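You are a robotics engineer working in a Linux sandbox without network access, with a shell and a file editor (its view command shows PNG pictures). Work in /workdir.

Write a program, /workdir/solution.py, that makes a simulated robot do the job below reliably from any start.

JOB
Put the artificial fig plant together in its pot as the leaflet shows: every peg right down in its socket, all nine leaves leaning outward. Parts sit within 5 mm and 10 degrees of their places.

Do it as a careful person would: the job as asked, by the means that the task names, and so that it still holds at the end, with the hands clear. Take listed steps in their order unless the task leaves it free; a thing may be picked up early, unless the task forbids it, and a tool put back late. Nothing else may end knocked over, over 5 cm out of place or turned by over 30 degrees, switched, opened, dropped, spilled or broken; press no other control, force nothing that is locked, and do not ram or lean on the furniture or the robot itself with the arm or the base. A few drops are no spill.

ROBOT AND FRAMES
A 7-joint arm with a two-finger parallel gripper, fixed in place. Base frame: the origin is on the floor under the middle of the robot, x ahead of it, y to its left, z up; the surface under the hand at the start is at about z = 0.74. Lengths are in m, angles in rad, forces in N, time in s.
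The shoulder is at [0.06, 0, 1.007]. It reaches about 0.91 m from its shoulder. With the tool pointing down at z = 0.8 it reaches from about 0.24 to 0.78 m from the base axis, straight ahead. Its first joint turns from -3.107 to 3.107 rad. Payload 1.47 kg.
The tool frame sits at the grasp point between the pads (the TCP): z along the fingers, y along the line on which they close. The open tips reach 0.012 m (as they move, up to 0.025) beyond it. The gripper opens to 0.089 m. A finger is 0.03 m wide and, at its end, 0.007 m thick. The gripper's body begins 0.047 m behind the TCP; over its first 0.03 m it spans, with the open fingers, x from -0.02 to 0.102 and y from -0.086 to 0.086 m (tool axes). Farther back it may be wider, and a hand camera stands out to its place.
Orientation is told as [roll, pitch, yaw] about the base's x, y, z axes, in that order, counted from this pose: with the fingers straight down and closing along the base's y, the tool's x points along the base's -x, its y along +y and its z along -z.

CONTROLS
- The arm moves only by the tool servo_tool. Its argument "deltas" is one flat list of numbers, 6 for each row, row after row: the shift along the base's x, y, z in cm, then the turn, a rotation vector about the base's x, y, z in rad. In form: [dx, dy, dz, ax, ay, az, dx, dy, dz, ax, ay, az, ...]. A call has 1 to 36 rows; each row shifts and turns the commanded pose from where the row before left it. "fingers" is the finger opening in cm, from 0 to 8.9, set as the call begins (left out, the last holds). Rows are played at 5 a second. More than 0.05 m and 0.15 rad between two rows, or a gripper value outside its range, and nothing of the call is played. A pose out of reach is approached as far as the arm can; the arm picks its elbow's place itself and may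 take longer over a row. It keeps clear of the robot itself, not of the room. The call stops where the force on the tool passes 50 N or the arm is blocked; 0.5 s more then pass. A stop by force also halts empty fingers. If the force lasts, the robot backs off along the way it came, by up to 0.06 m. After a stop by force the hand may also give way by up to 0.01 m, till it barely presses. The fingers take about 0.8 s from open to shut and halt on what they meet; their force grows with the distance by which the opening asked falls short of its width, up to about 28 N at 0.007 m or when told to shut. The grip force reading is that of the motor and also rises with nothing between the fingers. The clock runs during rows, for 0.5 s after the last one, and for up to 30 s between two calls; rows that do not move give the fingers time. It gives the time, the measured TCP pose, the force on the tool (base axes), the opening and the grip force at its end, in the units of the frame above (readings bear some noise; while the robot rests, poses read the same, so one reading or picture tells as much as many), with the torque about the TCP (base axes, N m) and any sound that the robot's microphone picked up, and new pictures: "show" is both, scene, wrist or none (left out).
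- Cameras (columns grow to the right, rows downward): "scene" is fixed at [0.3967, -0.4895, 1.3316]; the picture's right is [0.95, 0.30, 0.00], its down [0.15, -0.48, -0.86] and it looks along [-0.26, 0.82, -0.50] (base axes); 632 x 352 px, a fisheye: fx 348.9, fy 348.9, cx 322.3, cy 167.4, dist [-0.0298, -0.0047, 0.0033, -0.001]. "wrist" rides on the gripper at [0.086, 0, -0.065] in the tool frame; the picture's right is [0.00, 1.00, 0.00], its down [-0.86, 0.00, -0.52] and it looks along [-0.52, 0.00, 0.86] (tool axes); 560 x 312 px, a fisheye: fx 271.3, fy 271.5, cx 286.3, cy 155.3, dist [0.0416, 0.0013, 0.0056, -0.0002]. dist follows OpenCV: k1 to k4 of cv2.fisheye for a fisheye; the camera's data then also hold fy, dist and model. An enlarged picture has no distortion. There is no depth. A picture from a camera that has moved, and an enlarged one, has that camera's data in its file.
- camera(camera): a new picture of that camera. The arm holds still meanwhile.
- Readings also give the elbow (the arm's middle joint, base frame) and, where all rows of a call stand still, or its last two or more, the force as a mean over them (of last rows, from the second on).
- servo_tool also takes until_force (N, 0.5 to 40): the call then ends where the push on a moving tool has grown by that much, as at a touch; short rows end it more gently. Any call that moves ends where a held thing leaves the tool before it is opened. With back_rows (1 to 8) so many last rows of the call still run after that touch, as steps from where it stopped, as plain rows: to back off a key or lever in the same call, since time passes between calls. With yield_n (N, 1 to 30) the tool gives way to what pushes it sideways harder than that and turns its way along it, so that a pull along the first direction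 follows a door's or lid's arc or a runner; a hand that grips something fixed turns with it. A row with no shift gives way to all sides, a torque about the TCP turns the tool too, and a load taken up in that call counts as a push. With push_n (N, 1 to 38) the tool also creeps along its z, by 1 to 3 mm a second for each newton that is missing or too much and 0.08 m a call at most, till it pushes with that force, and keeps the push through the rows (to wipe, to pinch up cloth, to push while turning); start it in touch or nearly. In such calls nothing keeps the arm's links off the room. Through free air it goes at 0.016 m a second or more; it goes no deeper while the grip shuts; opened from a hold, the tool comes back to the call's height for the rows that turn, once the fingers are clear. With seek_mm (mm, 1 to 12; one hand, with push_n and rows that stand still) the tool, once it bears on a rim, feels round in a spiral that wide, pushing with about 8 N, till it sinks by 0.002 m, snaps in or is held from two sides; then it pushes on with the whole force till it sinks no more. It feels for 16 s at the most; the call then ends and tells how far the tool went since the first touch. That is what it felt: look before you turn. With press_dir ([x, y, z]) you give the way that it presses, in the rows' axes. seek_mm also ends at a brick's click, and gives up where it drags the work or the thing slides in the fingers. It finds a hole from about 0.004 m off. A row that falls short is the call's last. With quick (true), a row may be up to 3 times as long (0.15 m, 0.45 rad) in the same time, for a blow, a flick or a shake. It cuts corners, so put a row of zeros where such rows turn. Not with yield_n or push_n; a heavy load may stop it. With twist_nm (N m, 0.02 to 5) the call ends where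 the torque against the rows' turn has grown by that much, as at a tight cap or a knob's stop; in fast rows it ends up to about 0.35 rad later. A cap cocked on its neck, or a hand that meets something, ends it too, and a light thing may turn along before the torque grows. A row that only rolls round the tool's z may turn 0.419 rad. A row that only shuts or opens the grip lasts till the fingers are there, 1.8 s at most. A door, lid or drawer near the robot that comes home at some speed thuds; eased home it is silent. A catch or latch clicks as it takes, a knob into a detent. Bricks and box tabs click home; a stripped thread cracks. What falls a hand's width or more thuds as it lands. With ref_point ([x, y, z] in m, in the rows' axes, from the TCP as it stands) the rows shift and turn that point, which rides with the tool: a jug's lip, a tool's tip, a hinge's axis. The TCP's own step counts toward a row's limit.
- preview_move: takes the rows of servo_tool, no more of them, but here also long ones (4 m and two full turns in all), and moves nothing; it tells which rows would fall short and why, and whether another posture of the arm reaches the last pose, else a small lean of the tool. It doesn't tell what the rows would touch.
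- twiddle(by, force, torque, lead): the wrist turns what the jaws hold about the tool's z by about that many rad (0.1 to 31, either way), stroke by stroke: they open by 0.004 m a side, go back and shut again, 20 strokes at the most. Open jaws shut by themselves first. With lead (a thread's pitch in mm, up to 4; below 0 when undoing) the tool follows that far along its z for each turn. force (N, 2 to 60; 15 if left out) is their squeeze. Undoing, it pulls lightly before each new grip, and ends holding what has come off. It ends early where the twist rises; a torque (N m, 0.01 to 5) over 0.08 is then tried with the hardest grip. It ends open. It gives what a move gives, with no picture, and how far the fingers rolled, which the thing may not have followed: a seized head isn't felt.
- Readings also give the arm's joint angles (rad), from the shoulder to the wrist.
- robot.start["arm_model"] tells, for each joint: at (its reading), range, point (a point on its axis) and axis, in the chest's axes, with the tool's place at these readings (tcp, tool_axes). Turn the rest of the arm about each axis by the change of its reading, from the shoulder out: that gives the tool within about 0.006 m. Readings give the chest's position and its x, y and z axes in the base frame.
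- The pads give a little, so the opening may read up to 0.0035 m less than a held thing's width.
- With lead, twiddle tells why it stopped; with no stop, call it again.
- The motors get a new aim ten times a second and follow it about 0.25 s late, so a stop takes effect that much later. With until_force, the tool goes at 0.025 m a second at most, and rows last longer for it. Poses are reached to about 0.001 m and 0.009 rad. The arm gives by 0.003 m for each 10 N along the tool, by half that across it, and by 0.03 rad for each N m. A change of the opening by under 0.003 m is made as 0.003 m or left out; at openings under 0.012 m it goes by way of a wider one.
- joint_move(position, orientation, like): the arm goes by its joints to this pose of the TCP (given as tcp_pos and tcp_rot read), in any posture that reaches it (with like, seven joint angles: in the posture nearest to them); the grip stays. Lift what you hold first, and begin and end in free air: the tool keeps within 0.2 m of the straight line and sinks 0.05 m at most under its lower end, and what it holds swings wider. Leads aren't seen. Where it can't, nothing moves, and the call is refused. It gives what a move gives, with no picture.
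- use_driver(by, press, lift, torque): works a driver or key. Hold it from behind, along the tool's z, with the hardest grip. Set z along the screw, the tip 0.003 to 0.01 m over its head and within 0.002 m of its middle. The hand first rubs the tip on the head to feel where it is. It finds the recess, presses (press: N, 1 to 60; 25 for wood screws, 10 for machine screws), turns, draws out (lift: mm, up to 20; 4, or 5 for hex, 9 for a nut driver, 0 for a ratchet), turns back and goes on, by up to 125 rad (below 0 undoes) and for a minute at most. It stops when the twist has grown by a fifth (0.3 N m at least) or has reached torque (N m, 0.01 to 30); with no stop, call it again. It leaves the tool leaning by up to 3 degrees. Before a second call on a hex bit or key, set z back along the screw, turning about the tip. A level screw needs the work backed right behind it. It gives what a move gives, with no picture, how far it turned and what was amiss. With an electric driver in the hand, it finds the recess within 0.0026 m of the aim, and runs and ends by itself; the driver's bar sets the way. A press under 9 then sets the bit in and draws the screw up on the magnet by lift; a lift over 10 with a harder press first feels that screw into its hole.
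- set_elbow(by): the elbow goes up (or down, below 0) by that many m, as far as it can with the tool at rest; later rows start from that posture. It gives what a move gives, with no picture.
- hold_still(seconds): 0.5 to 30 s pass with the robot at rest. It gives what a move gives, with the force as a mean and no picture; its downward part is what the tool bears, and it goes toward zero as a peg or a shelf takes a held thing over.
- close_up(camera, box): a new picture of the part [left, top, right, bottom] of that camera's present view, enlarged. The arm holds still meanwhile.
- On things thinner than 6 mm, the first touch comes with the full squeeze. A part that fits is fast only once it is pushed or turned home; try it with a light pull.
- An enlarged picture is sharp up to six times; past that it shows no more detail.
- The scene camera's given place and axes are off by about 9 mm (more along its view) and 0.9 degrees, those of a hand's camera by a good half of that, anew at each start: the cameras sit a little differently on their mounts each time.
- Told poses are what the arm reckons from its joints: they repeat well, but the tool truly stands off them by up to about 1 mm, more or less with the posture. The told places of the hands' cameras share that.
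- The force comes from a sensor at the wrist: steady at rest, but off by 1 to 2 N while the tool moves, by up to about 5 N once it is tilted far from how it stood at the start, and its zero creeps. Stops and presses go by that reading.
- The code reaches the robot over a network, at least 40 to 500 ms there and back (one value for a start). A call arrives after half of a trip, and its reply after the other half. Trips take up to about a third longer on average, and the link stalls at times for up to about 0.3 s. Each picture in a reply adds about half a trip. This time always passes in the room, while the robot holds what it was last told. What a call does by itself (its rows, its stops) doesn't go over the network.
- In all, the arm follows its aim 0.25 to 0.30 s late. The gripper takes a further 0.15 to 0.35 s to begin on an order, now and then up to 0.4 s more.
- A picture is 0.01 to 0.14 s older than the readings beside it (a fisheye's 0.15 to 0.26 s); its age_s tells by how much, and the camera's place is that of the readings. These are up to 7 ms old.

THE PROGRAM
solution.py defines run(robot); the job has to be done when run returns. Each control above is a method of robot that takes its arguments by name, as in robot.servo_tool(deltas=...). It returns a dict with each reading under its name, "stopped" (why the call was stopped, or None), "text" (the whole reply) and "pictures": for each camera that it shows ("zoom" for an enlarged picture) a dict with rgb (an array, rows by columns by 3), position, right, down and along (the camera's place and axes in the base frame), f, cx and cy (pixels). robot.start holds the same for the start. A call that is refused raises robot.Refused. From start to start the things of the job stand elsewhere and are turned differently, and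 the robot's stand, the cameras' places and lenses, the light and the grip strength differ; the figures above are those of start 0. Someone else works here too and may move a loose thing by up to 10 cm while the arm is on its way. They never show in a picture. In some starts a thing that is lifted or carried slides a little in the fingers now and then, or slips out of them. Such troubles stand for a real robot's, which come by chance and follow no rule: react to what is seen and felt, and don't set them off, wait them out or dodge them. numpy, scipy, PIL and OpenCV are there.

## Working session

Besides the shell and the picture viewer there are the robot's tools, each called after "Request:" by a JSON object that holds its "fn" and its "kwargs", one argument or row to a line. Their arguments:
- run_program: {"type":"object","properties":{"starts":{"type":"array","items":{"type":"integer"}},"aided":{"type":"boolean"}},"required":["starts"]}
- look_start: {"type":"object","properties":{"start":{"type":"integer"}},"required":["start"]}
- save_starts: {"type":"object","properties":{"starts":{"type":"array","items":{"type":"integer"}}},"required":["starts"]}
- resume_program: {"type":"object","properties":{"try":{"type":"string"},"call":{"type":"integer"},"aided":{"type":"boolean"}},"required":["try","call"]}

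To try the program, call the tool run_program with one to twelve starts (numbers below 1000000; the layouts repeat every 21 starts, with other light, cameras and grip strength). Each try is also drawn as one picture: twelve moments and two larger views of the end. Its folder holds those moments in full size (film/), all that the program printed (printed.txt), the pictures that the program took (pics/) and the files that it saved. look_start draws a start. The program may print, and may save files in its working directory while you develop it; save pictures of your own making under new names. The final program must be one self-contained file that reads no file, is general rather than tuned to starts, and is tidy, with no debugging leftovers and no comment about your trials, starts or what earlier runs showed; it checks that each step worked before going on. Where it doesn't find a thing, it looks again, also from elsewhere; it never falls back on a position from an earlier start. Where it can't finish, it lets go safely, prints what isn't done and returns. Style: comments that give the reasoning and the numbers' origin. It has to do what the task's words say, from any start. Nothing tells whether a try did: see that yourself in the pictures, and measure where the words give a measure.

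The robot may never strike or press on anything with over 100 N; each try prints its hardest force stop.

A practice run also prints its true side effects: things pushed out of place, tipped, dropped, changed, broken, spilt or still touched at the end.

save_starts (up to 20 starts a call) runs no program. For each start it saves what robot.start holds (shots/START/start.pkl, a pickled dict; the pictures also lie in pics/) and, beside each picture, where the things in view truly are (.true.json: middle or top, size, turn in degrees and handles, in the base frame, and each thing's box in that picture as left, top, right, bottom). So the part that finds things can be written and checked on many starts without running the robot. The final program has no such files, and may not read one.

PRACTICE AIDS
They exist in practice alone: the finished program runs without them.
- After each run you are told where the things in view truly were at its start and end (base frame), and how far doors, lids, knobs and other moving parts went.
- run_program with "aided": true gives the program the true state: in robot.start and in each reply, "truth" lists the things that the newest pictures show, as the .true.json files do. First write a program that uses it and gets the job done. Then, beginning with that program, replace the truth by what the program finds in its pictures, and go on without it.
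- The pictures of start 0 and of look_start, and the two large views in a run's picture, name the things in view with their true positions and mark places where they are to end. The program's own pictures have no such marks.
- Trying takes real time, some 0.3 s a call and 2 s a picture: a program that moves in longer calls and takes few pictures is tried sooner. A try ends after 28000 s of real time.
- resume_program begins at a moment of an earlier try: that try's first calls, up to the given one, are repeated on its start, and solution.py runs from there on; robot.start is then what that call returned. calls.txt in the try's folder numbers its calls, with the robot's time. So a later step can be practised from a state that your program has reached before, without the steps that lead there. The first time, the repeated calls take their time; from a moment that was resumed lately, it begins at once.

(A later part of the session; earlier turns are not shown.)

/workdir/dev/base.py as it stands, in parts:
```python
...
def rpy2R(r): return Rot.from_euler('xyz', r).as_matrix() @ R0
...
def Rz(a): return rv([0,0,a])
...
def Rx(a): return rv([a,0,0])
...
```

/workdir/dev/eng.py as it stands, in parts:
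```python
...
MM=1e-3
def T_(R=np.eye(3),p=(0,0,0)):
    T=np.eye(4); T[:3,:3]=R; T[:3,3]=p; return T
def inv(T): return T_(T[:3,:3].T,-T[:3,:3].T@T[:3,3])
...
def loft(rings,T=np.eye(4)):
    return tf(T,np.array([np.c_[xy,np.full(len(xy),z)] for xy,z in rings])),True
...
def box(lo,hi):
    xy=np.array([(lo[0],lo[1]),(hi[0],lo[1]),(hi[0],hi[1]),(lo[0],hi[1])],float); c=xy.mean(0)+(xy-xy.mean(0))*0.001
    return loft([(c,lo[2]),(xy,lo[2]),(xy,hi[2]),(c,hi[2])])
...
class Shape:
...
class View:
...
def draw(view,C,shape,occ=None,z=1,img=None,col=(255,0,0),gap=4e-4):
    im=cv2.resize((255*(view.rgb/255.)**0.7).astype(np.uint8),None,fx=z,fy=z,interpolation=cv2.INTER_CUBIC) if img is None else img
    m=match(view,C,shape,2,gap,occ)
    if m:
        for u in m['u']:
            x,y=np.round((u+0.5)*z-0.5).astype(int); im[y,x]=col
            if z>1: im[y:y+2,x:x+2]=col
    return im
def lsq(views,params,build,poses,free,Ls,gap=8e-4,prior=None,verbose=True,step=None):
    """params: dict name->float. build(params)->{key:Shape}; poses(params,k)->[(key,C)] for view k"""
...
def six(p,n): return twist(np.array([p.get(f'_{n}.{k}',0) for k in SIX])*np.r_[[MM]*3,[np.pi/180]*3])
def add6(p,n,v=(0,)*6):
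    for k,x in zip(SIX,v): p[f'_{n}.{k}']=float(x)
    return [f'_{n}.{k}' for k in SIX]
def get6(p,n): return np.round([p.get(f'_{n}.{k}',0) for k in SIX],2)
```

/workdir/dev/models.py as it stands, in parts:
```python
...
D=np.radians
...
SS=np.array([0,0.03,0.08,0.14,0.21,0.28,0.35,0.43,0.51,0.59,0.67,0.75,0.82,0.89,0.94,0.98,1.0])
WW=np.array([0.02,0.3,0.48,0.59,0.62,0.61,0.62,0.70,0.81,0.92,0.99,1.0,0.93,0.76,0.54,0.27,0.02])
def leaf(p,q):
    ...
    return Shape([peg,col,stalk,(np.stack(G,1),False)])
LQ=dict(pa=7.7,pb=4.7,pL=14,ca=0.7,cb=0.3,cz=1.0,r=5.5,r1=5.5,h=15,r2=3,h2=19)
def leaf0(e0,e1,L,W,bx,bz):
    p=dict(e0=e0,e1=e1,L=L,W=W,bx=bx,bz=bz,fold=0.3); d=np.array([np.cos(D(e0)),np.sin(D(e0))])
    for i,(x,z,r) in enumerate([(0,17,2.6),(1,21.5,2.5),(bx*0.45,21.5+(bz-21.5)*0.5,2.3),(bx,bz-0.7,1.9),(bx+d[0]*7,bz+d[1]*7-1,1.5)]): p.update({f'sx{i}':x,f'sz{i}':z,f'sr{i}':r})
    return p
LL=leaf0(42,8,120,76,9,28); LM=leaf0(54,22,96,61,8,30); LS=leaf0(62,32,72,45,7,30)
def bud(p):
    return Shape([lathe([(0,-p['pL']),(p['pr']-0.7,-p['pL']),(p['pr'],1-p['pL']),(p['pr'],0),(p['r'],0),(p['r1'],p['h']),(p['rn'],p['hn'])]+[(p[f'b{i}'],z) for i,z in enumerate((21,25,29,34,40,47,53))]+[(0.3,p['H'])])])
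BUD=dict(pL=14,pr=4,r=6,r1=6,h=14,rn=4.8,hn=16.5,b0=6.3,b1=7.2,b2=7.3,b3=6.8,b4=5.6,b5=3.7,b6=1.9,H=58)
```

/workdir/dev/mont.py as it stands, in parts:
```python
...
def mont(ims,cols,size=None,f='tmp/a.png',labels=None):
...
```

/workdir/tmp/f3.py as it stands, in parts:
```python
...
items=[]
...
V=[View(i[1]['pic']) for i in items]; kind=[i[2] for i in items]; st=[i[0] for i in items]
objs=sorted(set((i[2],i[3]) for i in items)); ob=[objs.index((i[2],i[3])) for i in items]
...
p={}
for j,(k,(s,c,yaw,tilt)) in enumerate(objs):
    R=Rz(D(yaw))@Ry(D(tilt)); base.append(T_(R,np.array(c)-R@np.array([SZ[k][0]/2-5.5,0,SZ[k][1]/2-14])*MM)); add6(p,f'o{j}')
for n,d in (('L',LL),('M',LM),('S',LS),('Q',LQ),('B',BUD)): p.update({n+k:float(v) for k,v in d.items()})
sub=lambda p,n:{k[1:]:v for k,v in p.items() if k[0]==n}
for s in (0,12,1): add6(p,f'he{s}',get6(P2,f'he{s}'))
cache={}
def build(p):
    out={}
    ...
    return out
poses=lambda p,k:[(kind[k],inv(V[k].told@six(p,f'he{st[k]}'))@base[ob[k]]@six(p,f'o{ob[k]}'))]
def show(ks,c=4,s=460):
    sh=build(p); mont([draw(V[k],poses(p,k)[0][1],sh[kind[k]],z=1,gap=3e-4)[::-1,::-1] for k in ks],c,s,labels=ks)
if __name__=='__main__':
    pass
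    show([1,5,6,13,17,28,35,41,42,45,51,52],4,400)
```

View /workdir/tmp/a.png

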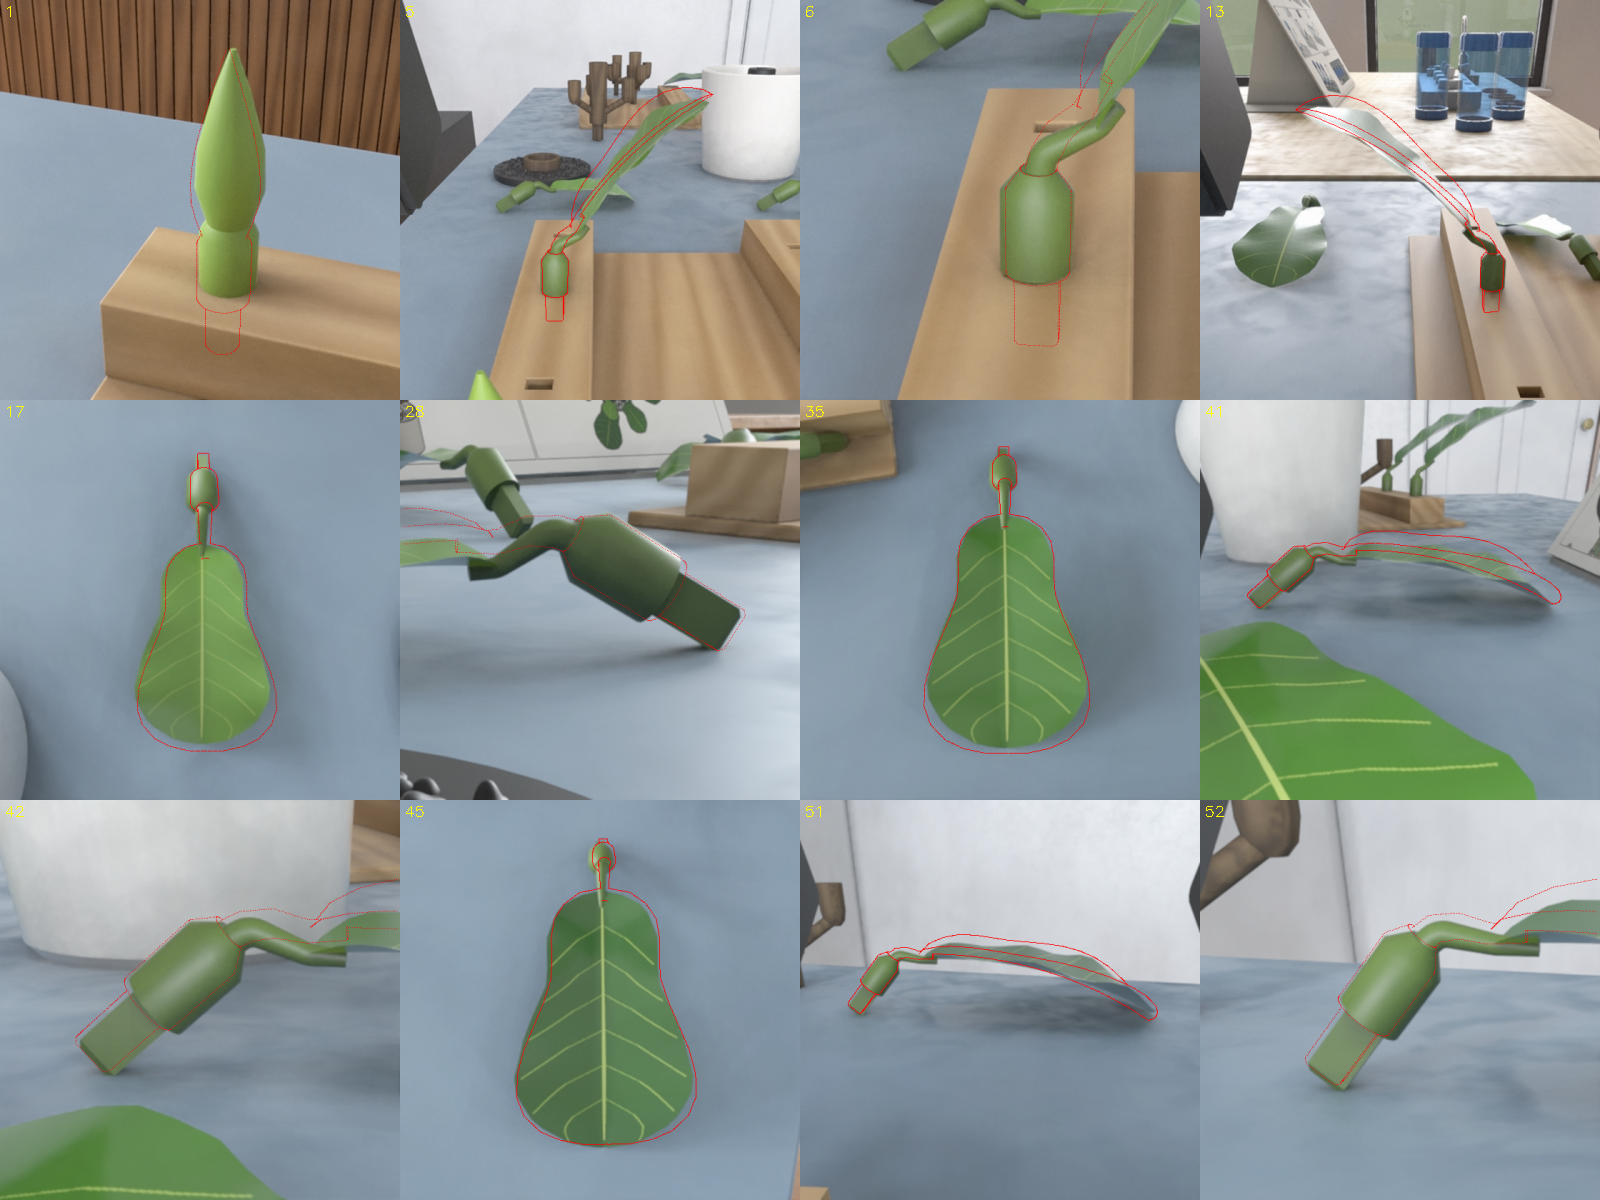

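```bash
cd /workdir; python3 - <<'E'
s=open('dev/models.py').read()
s=s.replace("fold=0.3)","fold=0.2)").replace("[(0,17,2.6),(1,21.5,2.5),(bx*0.45,21.5+(bz-21.5)*0.5,2.3),(bx,bz-0.7,1.9),(bx+d[0]*7,bz+d[1]*7-1,1.5)]","[(0,17,2.6),(1,21,2.5),(5,23.6,2.3),(bx-0.3,bz-0.7,1.9),(bx+d[0]*5+0.5,bz+d[1]*5-0.7,1.5)]")
s=s.replace("LL=leaf0(42,8,120,76,9,28); LM=leaf0(54,22,96,61,8,30); LS=leaf0(62,32,72,45,7,30)","LL=leaf0(42,10,118,76,11,27); LM=leaf0(52,24,94,60,11,27); LS=leaf0(60,38,70,44,11,27)")
s=s.replace("(21,25,29,34,40,47,53)","(18,22,26,31,37,44,50)").replace("h=14,rn=4.8,hn=16.5","h=12,rn=4.8,hn=14").replace("H=58)","H=55)").replace("BUD=dict(pL=14,pr=4","BUD=dict(pL=17,pr=3.8")
s=s.replace("pL=14,ca","pL=13.5,ca").replace("r=5.5,r1=5.5","r=5.8,r1=5.8")
open('dev/models.py','w').write(s)
s=open('tmp/f3.py').read()
s=s.replace("SZ[k][1]/2-14]","SZ[k][1]/2-(17.5 if k=='bud' else 14)]").replace("    out={}\n","    out={'occ':OCC}\n").replace("cache={}\n","cache={}; OCC=Shape([box((-100,-100,-100),(100,100,-0.3))]); OCC.contour=lambda e,g:(np.zeros(0,int),np.zeros(0),np.zeros(0,bool))\n")
s=s.replace("@six(p,f'o{ob[k]}'))]","@six(p,f'o{ob[k]}'))]+([('occ',inv(V[k].told@six(p,f'he{st[k]}'))@T_(p=base[ob[k]][:3,3]))] if objs[ob[k]][1][3]<10 else [])")
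s=s[:s.index("if __name__")]+'''if __name__=='__main__':
    pose=[k for k in p if k[:2]=='_o']
    pri={n:(0,3) for n in pose}
    for n in ('_o0.a','_o0.b','_o0.c'): pri[n]=(0,0.3)
    j=[i for i,o in enumerate(objs) if o[1][3]==54][0]
    p[f'_o{j}.a']=float(sys.argv[2]); p[f'_o{j}.c']=float(sys.argv[3]); pri[f'_o{j}.a']=(0,30); pri[f'_o{j}.c']=(0,30)
    p['_he1.x'],p['_he1.y']=float(sys.argv[4]),float(sys.argv[5]); he=[k for k in p if k.startswith('_he1.')]; pri.update({n:(0,5 if n[-1] in 'xyz' else 0.5) for n in he})
    show([29,31,33,55,61,63,69,73],4,400)
    if len(sys.argv)>6:
        main=[n+k for n in 'LMS' for k in ('e0','e1','L','W','bx','bz','fold')]
        shape=[k for k in p if k[0]!='_']; pri.update({k:(p[k],0.05 if 'fold' in k else 3 if k in main else 1) for k in shape})
        lsq(V,p,build,poses,pose+he,[22,18,14],gap=2e-3,prior=pri)
        lsq(V,p,build,poses,pose+he+main,[14,12,10],gap=2e-3,prior=pri)
        lsq(V,p,build,poses,pose+he+shape,[10,8],gap=1.5e-3,prior=pri)
        ff=[f'{n}{k}{i}' for n in 'LMS' for k in 'wlmu' for i in range(len(SS))]
        for k in ff: p[k]=0.; pri[k]=(0,0.15 if k[1]=='m' else 0.5)
        lsq(V,p,build,poses,pose+he+shape+ff,[8,6,5,4,3],gap=1.2e-3,prior=pri)
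        pickle.dump(p,open('tmp/p3.pkl','wb'))
        for n in 'LMSQB': print({k:round(float(v),2) for k,v in sub(p,n).items() if n+k not in ff})
        for n in 'LMS':
            for k in 'wlmu': print(n,k,np.round([p[f'{n}{k}{i}'] for i in range(len(SS))],1))
        print(get6(p,'he1'),[get6(p,f'o{j}') for j in range(len(objs))])
        show([1,5,6,13,17,28,31,41,42,45,51,61],4,460)
'''
open('tmp/f3.py','w').write(s)
E
python3 tmp/f3.py 1 0 0 0 0
```

```text
(no output)
```

View /workdir/tmp/a.png

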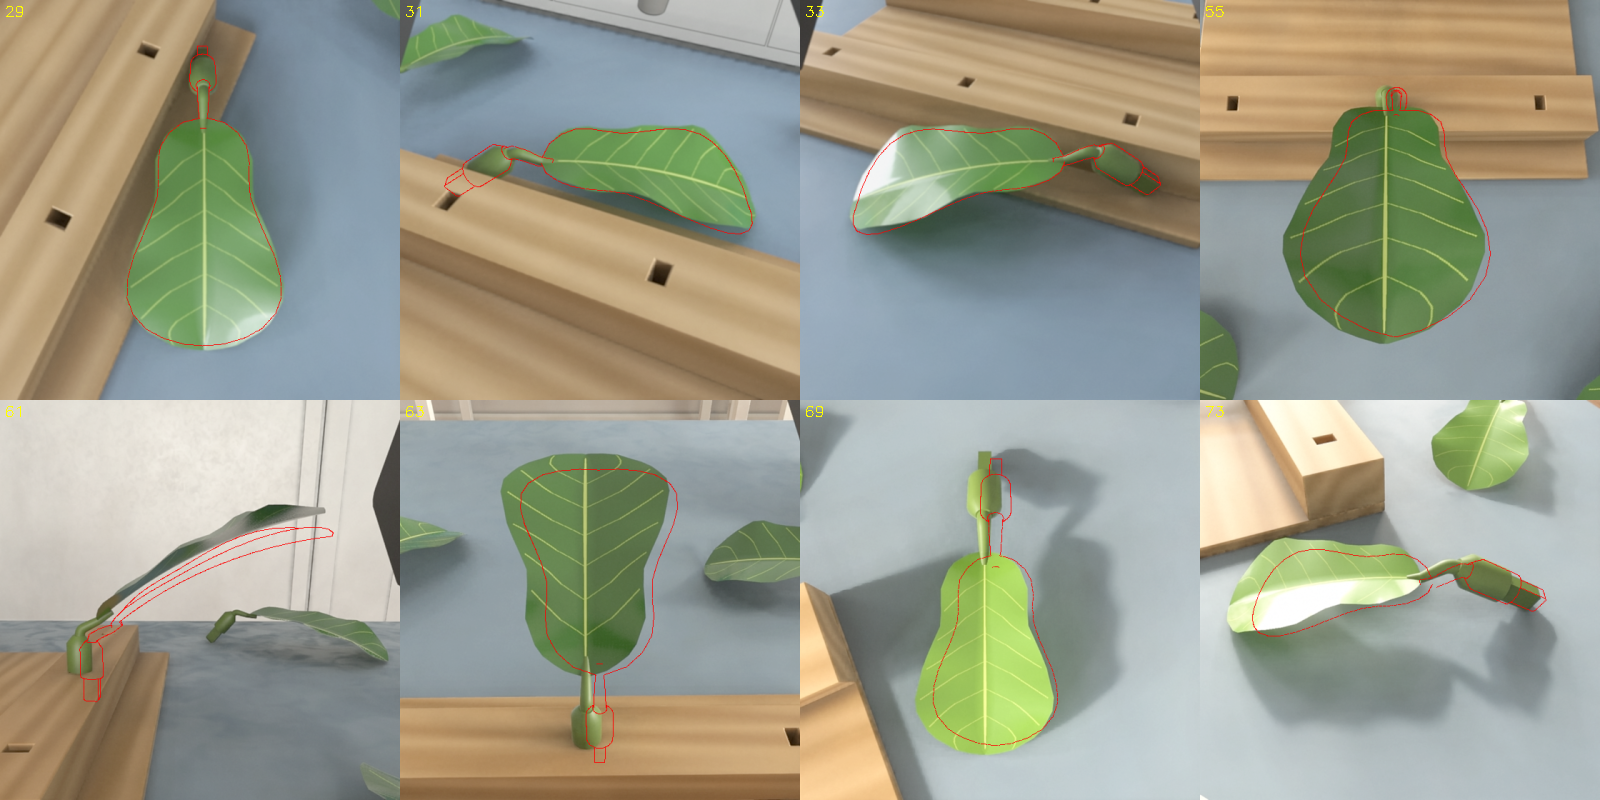

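```bash
cd /workdir; sed -i "s/he=\[k for k in p if k.startswith('_he1.')\]/p['_he1.z']=7.; he=[k for k in p if k.startswith('_he1.')]/" tmp/f3.py; time python3 tmp/f3.py 1 0 0 -5.5 -2 go
```

```text
L 22 n 11214 med 2.194 inl 0.26
L 18 n 11096 med 1.973 inl 0.29
L 14 n 11100 med 1.883 inl 0.3
L 14 n 11135 med 1.463 inl 0.37
L 12 n 11093 med 1.403 inl 0.38
L 10 n 11084 med 1.357 inl 0.39
L 10 n 14778 med 0.976 inl 0.51
L 8 n 14886 med 0.924 inl 0.53
L 8 n 17965 med 0.532 inl 0.74
L 6 n 18068 med 0.488 inl 0.77
L 5 n 18186 med 0.476 inl 0.78
L 4 n 18177 med 0.462 inl 0.78
L 3 n 18026 med 0.442 inl 0.79
{'e0': 42.94, 'e1': 12.76, 'L': 118.63, 'W': 76.26, 'bx': 9.38, 'bz': 25.68, 'fold': 0.19, 'sx0': -0.05, 'sz0': 16.86, 'sr0': 2.52, 'sx1': 1.41, 'sz1': 21.03, 'sr1': 2.44, 'sx2': 4.33, 'sz2': 22.84, 'sr2': 2.28, 'sx3': 10.12, 'sz3': 26.02, 'sr3': 1.96, 'sx4': 16.58, 'sz4': 30.69, 'sr4': 1.48}
{'e0': 55.32, 'e1': 24.21, 'L': 94.59, 'W': 60.63, 'bx': 9.58, 'bz': 25.5, 'fold': 0.2, 'sx0': 0.1, 'sz0': 16.95, 'sr0': 2.6, 'sx1': 1.27, 'sz1': 20.88, 'sr1': 2.43, 'sx2': 4.05, 'sz2': 22.67, 'sr2': 2.3, 'sx3': 10.07, 'sz3': 26.02, 'sr3': 1.91, 'sx4': 14.53, 'sz4': 30.55, 'sr4': 1.45}
{'e0': 65.14, 'e1': 34.94, 'L': 70.19, 'W': 45.36, 'bx': 9.67, 'bz': 25.85, 'fold': 0.19, 'sx0': 0.01, 'sz0': 16.62, 'sr0': 2.66, 'sx1': 1.16, 'sz1': 20.81, 'sr1': 2.41, 'sx2': 4.59, 'sz2': 23.2, 'sr2': 2.23, 'sx3': 9.87, 'sz3': 26.05, 'sr3': 1.79, 'sx4': 13.18, 'sz4': 29.76, 'sr4': 1.21}
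{'pa': 7.98, 'pb': 5.02, 'pL': 14.87, 'ca': 1.0, 'cb': 0.6, 'cz': 1.28, 'r': 6.12, 'r1': 6.17, 'h': 13.93, 'r2': 2.86, 'h2': 18.12}
{'pL': 17.0, 'pr': 3.8, 'r': 6.45, 'r1': 6.5, 'h': 12.09, 'rn': 5.12, 'hn': 15.04, 'b0': 5.69, 'b1': 7.16, 'b2': 7.41, 'b3': 7.11, 'b4': 5.93, 'b5': 4.03, 'b6': 1.88, 'H': 54.51}
L w [-0.6 -1.1  0.1 -0.5  1.1  1.2  0.6  0.8  1.1  0.2 -0.2 -0.7 -1.7 -0.4
 -0.4  0.6  0.5]
L l [-0.3  0.1  0.9  0.7 -0.7 -0.7  0.5  1.4 -0.3 -1.5  0.4  1.8  0.3 -1.3
 -0.6 -0.1  0.1]
L m [ 0.  -0.  -0.1 -0.  -0.  -0.  -0.   0.   0.  -0.  -0.  -0.1  0.1  0.1
  0.   0.   0. ]
L u [-0.2  0.1  0.9  0.6 -0.9 -1.   0.2  1.3 -0.4 -1.7  0.1  1.7  0.2 -1.3
 -0.8 -0.1  0. ]
M w [-0.1 -1.1  0.1 -0.4  0.9  1.   0.5  0.7  0.9  0.2 -0.1 -0.6 -1.4 -0.3
 -0.3  0.5  0.4]
M l [-0.2  0.1  0.7  0.5 -0.6 -0.9 -0.2  1.1 -0.2 -1.3  0.1  1.6  0.4 -0.8
 -0.4  0.2  0.2]
M m [ 0.  -0.   0.   0.   0.  -0.  -0.1  0.1  0.1 -0.1  0.1  0.   0.  -0.
 -0.  -0.1  0. ]
M u [-0.2  0.1  0.6  0.4 -0.8 -0.8  0.1  1.  -0.4 -1.5  0.4  1.5  0.4 -1.1
 -0.5  0.1  0.1]
S w [ 0.1 -0.6  0.1 -0.2  0.7  0.7  0.4  0.5  0.6  0.1 -0.2 -0.4 -1.  -0.2
 -0.2  0.4  0.2]
S l [-0.3  0.   0.5  0.4 -0.6 -0.8  0.1  0.9 -0.2 -1.1  0.2  1.2  0.4 -0.6
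 -0.3  0.2  0.3]
S m [ 0.  -0.  -0.   0.  -0.   0.   0.   0.1 -0.   0.   0.1 -0.1 -0.1  0.
  0.  -0.   0. ]
S u [-0.5 -0.2  0.5  0.3 -0.6 -0.7  0.4  0.8 -0.3 -1.   0.   0.9  0.1 -0.6
 -0.3  0.1  0.1]
[-5.01 -0.34 10.33  0.11 -0.08 -0.22] [array([-0.29, -1.97,  0.31,  0.1 , -0.15,  0.02]), array([ 1.64,  0.06,  1.56, -0.08, -0.76,  0.79]), array([ 1.11, -1.43,  0.81, -0.1 , -0.12,  0.29]), array([-0.15, -0.05,  0.04,  0.13, -0.84, -0.05]), array([ 0.84,  0.55,  1.64,  0.09, -0.89,  0.27]), array([ 1.2 ,  0.26,  1.26,  0.06,  0.12, -0.2 ]), array([ 0.94, -0.78,  1.08, -0.45, -0.1 ,  0.36]), array([-0.34, -0.13,  0.87, -0.21,  0.43, -0.43]), array([-0.97,  1.13,  1.58, -0.56,  0.21,  0.34]), array([ 0.42, -1.04,  0.72,  0.39,  0.26, -0.17])]
real	0m25.658s
user	0m28.574s
sys	0m0.758s
```

View /workdir/tmp/a.png

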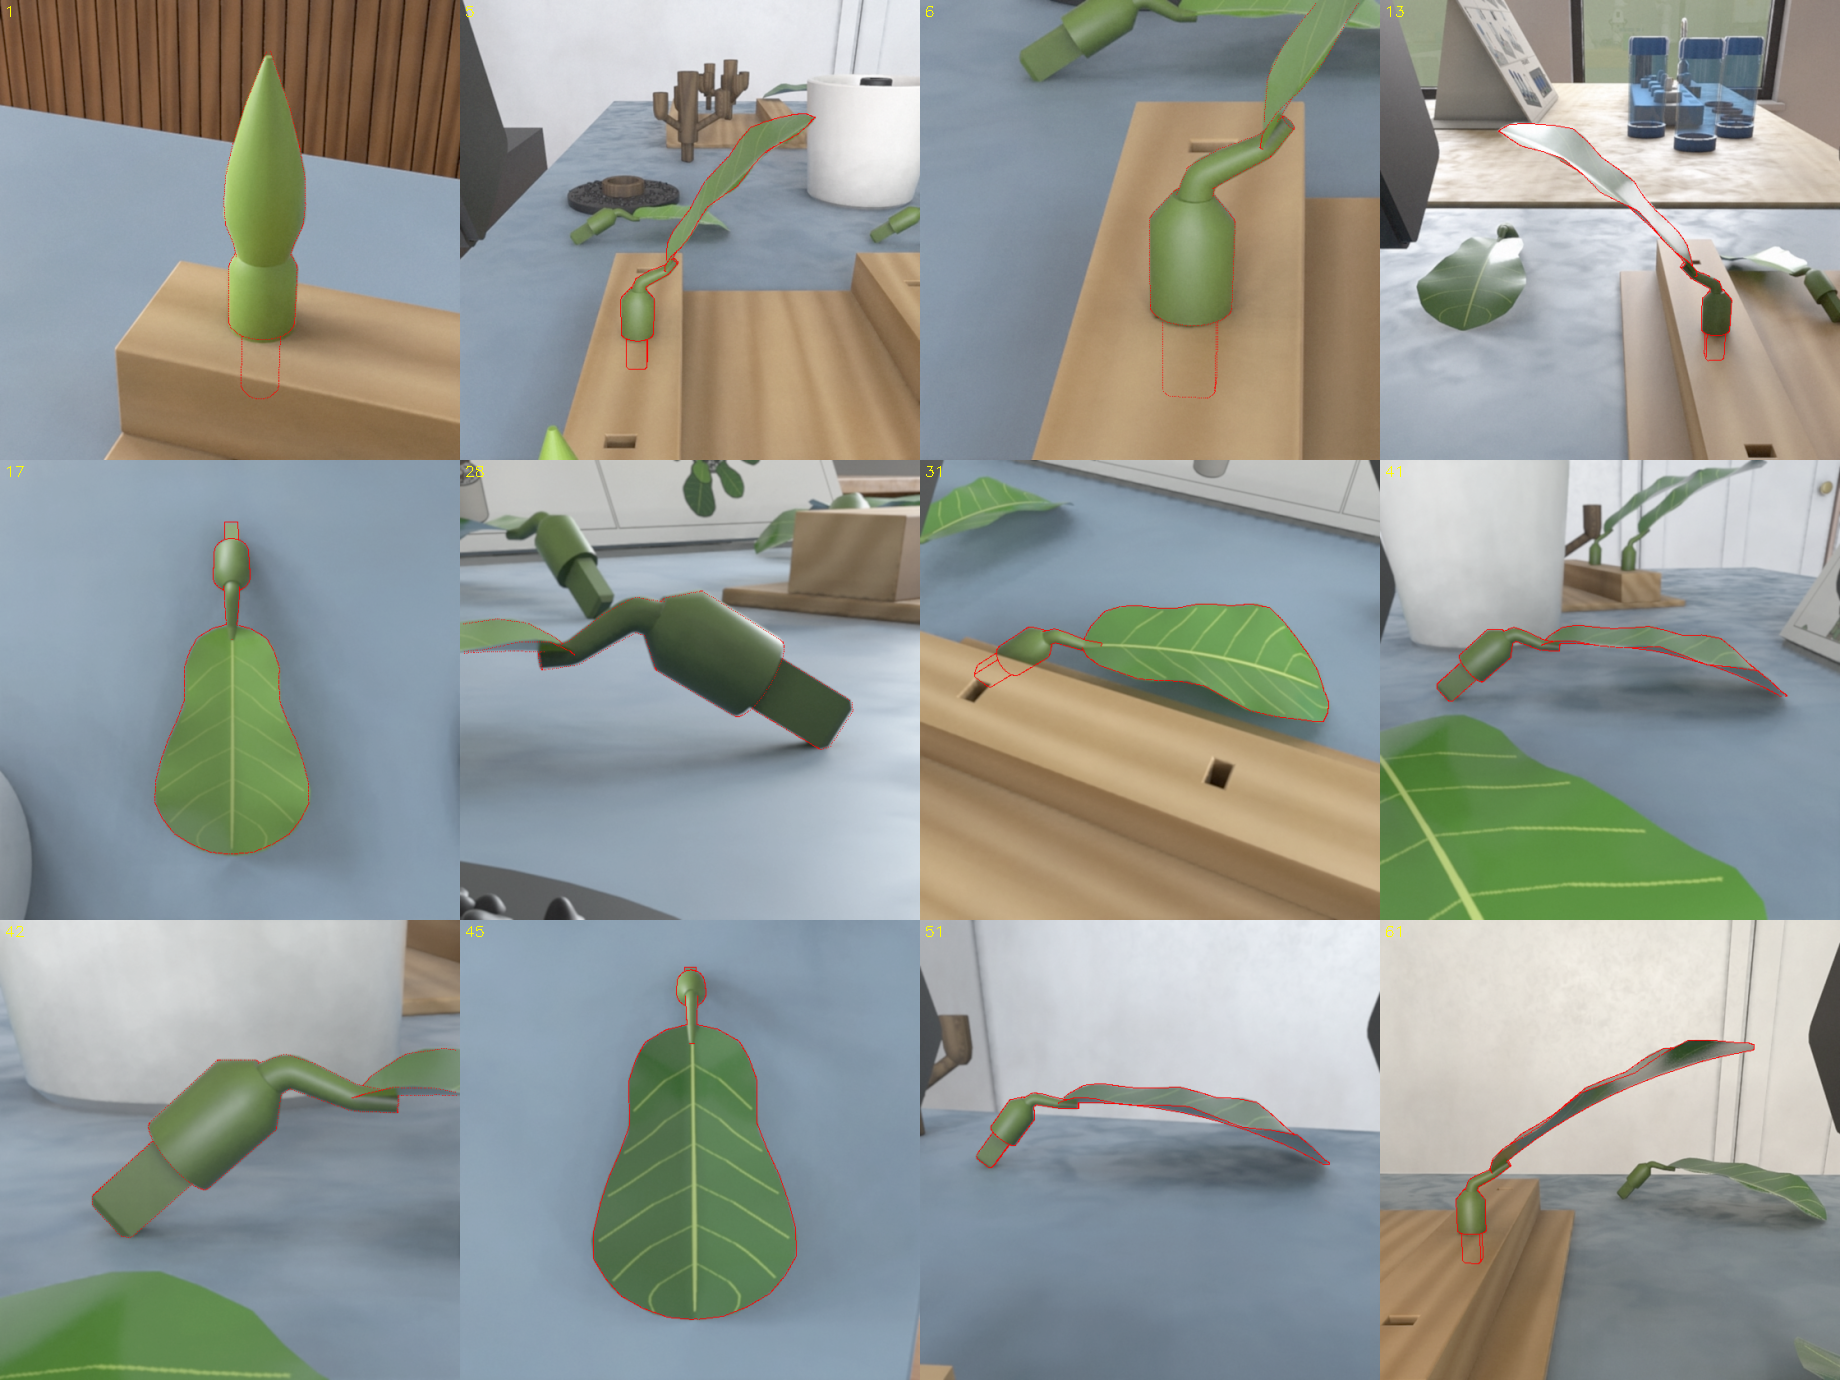

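```bash
cd /workdir; cat > tmp/f4.py <<'E'
import sys,pickle; sys.path.insert(0,'dev'); sys.path.insert(0,'tmp'); sys.argv=['',1]
import f3; from f3 import *
p=pickle.load(open('tmp/p3.pkl','rb')); N=len(SS)
q={k:v for k,v in p.items() if k[0] in '_QB'}
for n in 'LMS':
    for k in('e0','e1','L','W'): q[n+k]=p[n+k]
for k in ('bx','bz'): q['C'+k]=p['M'+k]
for i in range(4):
    for k in 'xzr': q[f'Cs{k}{i}']=p[f'Ms{k}{i}']
q['Cfold']=0.19; q['Cend']=6.5; q['Cer']=1.4; q['Coff']=0.5
for i in range(N): q[f'Cw{i}']=p[f'Lw{i}']; q[f'Cl{i}']=(p[f'Ll{i}']+p[f'Lu{i}'])/2
def lp(q,n):
    d=dict(sub(q,n)); c=sub(q,'C'); d.update(c); s=d['W']/76
    for i in range(N): d[f'w{i}']=c[f'w{i}']*s; d[f'l{i}']=d[f'u{i}']=c[f'l{i}']*s
    e=D(d['e0']); l=c['end']*d['L']/94.6; d['sx4']=d['bx']+l*np.cos(e)+c['off']*np.sin(e); d['sz4']=d['bz']+l*np.sin(e)-c['off']*np.cos(e); d['sr4']=c['er']
    return d
def build(q):
    out={'occ':OCC,'bud':bud(sub(q,'B'))}
    for k,n in (('large','L'),('medium','M'),('small','S')): out[k]=leaf(lp(q,n),sub(q,'Q'))
    return out
pv=[]
for k in range(len(V)): pv+=add6(q,f'v{k}')[:3]
poses=lambda p,k:[(kind[k],inv(V[k].told@six(p,f'v{k}')@six(p,f'he{st[k]}'))@base[ob[k]]@six(p,f'o{ob[k]}'))]+([('occ',inv(V[k].told@six(p,f'he{st[k]}'))@T_(p=base[ob[k]][:3,3]))] if objs[ob[k]][1][3]<10 else [])
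shape=[k for k in q if k[0]!='_' and k not in('Cfold','LW')]; pose=[k for k in q if k[:2]=='_o' or k.startswith('_he1.')]
pri={k:(q[k],1) for k in shape+pose}; pri.update({k:(0,0.1) for k in pv})
lsq(V,q,build,poses,shape+pose+pv,[6,4,3,3,2],gap=1e-3,prior=pri)
for n in 'LMSQB': print({k:round(float(v),2) for k,v in sub(q,n).items()})
c=sub(q,'C'); print({k:round(float(v),2) for k,v in c.items() if k[0] not in 'wl'})
w=np.maximum(WW*q['LW']/2+np.array([c[f'w{i}'] for i in range(N)]),0.05); l=w*0.19+np.array([c[f'l{i}'] for i in range(N)])
print('w',np.round(w/q['LW']*2,3).tolist()); print('l',np.round(l/q['LW']*2,3).tolist())
pickle.dump(q,open('tmp/p4.pkl','wb'))
E
python3 tmp/f4.py
cat > tmp/f5.py <<'E'
import sys,pickle; sys.path.insert(0,'dev')
from models import *; from mont import *
ld=lambda r:pickle.load(open(f'runs/{r}/log.pkl','rb'))
P2=pickle.load(open('tmp/p2.pkl','rb'))
for r in ('008_start0','008_start12','006_start1'):
    M=[inv(T_(rpy2R(l['st']['tcp_rot']),l['st']['tcp_pos']))@View(l['pic']).told for l in ld(r)]
    print(r,np.round(np.mean(M,0)[:3],4).tolist(),np.round(np.std(M,0)[:3,3],5),np.round(np.std(M,0)[:3,:3].max(),4))
MOUNT=np.mean(M,0); u,_,v=np.linalg.svd(MOUNT[:3,:3]); MOUNT[:3,:3]=u@v
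A=ld('007_start0'); items=[(0,A[i]) for i in (17,18,21,23,25,27,29,31)]+[(12,l) for l in ld('008_start12')[-2:]]+[(0,A[i]) for i in (1,3,5,7,9,11,13,15)]
V=[View(l['pic']) for s,l in items]
def rrect(w,z0,z1,r):
    a=np.linspace(0,np.pi/2,4); c=np.c_[np.cos(a),np.sin(a)]*r
    top=c+[w-r,z1-r]; bot=c[::-1]*[1,-1]+[w-r,z0+r]; half=np.r_[bot,top]
    return np.r_[half,half[::-1]*[-1,1]]
def slab(xz,y0,y1):
    c=xz.mean(0)+(xz-xz.mean(0))*0.001
    return loft([(c,-y1),(xz,-y1),(xz,-y0),(c,-y0)],T_(Rx(np.pi/2)))
def finger(p):
    return Shape([slab(rrect(p['pw'],p['pz0'],p['pz1'],p['pr']),p['y0'],p['y1']),slab(rrect(p['w'],p['z0'],p['z1'],p['r']),p['y1'],p['y2']),box((-p['rw'],p['y2'],p['z0']),(p['rw'],p['y3'],p['rz']))])
p=dict(pw=15,pz0=-37,pz1=-1,pr=3,y0=0,y1=2,w=16,z0=-40,z1=0,r=4,y2=6.5,rw=8,y3=11.5,rz=-9)
def fT(w,sg):
    h=w*500; return T_(Rz(0 if sg>0 else np.pi),np.array([0,sg*h,np.sqrt(55**2-(h-8.94)**2)-42.04+12])*MM)
for s in (0,12): add6(p,f'he{s}',get6(P2,f'he{s}'))
sc=add6(p,'sc',eval(sys.argv[1])); off=add6(p,'off')
def poses(p,k):
    s,l=items[k]
    if l['cam']=='wrist': C=inv(MOUNT@six(p,f'he{s}'))
    else: C=inv(V[k].told@six(p,'sc'))@T_(rpy2R(l['st']['tcp_rot']),l['st']['tcp_pos'])
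    return [('f',C@six(p,'off')@fT(l['st']['width'],sg)) for sg in (1,-1)]
build=lambda p:{'f':finger(p)}
def show(ks):
    sh=build(p)['f']; ims=[]
    for k in ks:
        im=None
        for _,C in poses(p,k): im=draw(V[k],C,sh,img=im,gap=2e-4)
        ims.append(im[::-1,::-1] if k<10 else im)
    mont(ims,4,460,labels=ks)
if len(sys.argv)>2:
    shape=[k for k in p if k[0]!='_']; pri={k:(p[k],1.5) for k in shape}; pri.update({k:(p[k],8 if k[-1] in 'xyz' else 0.8) for k in sc})
    lsq(V,p,build,poses,sc+off[:2],[20,15],prior=pri)
    lsq(V,p,build,poses,sc+shape+off[:2]+off[3:],[14,10,8,6,4,3],prior=pri)
    print({k:round(float(p[k]),2) for k in shape},get6(p,'sc'),get6(p,'off'))
show([0,1,2,6,8,11,12,16])
E
python3 tmp/f5.py "(0,0,0,0,0,0)"
```

```text
L 6 n 21901 med 0.347 inl 0.85
L 4 n 22146 med 0.331 inl 0.86
L 3 n 22134 med 0.325 inl 0.87
L 3 n 22140 med 0.324 inl 0.87
L 2 n 22129 med 0.322 inl 0.87
{'e0': 43.27, 'e1': 12.87, 'L': 117.96, 'W': 76.26}
{'e0': 55.21, 'e1': 25.09, 'L': 93.87, 'W': 60.77}
{'e0': 65.31, 'e1': 35.45, 'L': 69.93, 'W': 45.28}
{'pa': 8.0, 'pb': 5.01, 'pL': 14.9, 'ca': 1.0, 'cb': 0.62, 'cz': 1.32, 'r': 6.12, 'r1': 6.17, 'h': 13.95, 'r2': 2.92, 'h2': 18.06}
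{'pL': 17.0, 'pr': 3.8, 'r': 6.48, 'r1': 6.5, 'h': 12.42, 'rn': 5.02, 'hn': 15.44, 'b0': 5.63, 'b1': 6.96, 'b2': 7.35, 'b3': 7.11, 'b4': 5.93, 'b5': 4.05, 'b6': 1.98, 'H': 54.6}
{'bx': 9.78, 'bz': 25.88, 'sx0': 0.26, 'sz0': 17.6, 'sr0': 2.54, 'sx1': 1.09, 'sz1': 20.63, 'sr1': 2.45, 'sx2': 3.05, 'sz2': 22.2, 'sr2': 2.35, 'sx3': 9.81, 'sz3': 25.91, 'sr3': 1.91, 'fold': 0.19, 'end': 6.6, 'er': 1.45, 'off': 1.18}
w [0.041, 0.287, 0.492, 0.581, 0.649, 0.64, 0.636, 0.722, 0.838, 0.924, 0.981, 0.979, 0.882, 0.755, 0.536, 0.31, 0.057]
l [0.003, 0.061, 0.122, 0.129, 0.104, 0.098, 0.132, 0.175, 0.153, 0.132, 0.191, 0.236, 0.177, 0.106, 0.078, 0.049, 0.01]
008_start0 [[-0.0005, -0.8558, -0.5173, 0.0859], [1.0, -0.0004, -0.0003, -0.0], [0.0001, -0.5173, 0.8558, -0.065]] [0.00063 0.00089 0.00028] 0.001
008_start12 [[-0.0003, -0.856, -0.5171, 0.0863], [1.0, -0.0003, -0.0001, -0.0], [-0.0001, -0.5171, 0.856, -0.065]] [0.00062 0.00074 0.00027] 0.0008
006_start1 [[-0.0009, -0.856, -0.5169, 0.0863], [1.0, -0.0007, -0.0006, -0.0001], [0.0002, -0.5169, 0.856, -0.0649]] [0.00075 0.00077 0.00033] 0.0011
```

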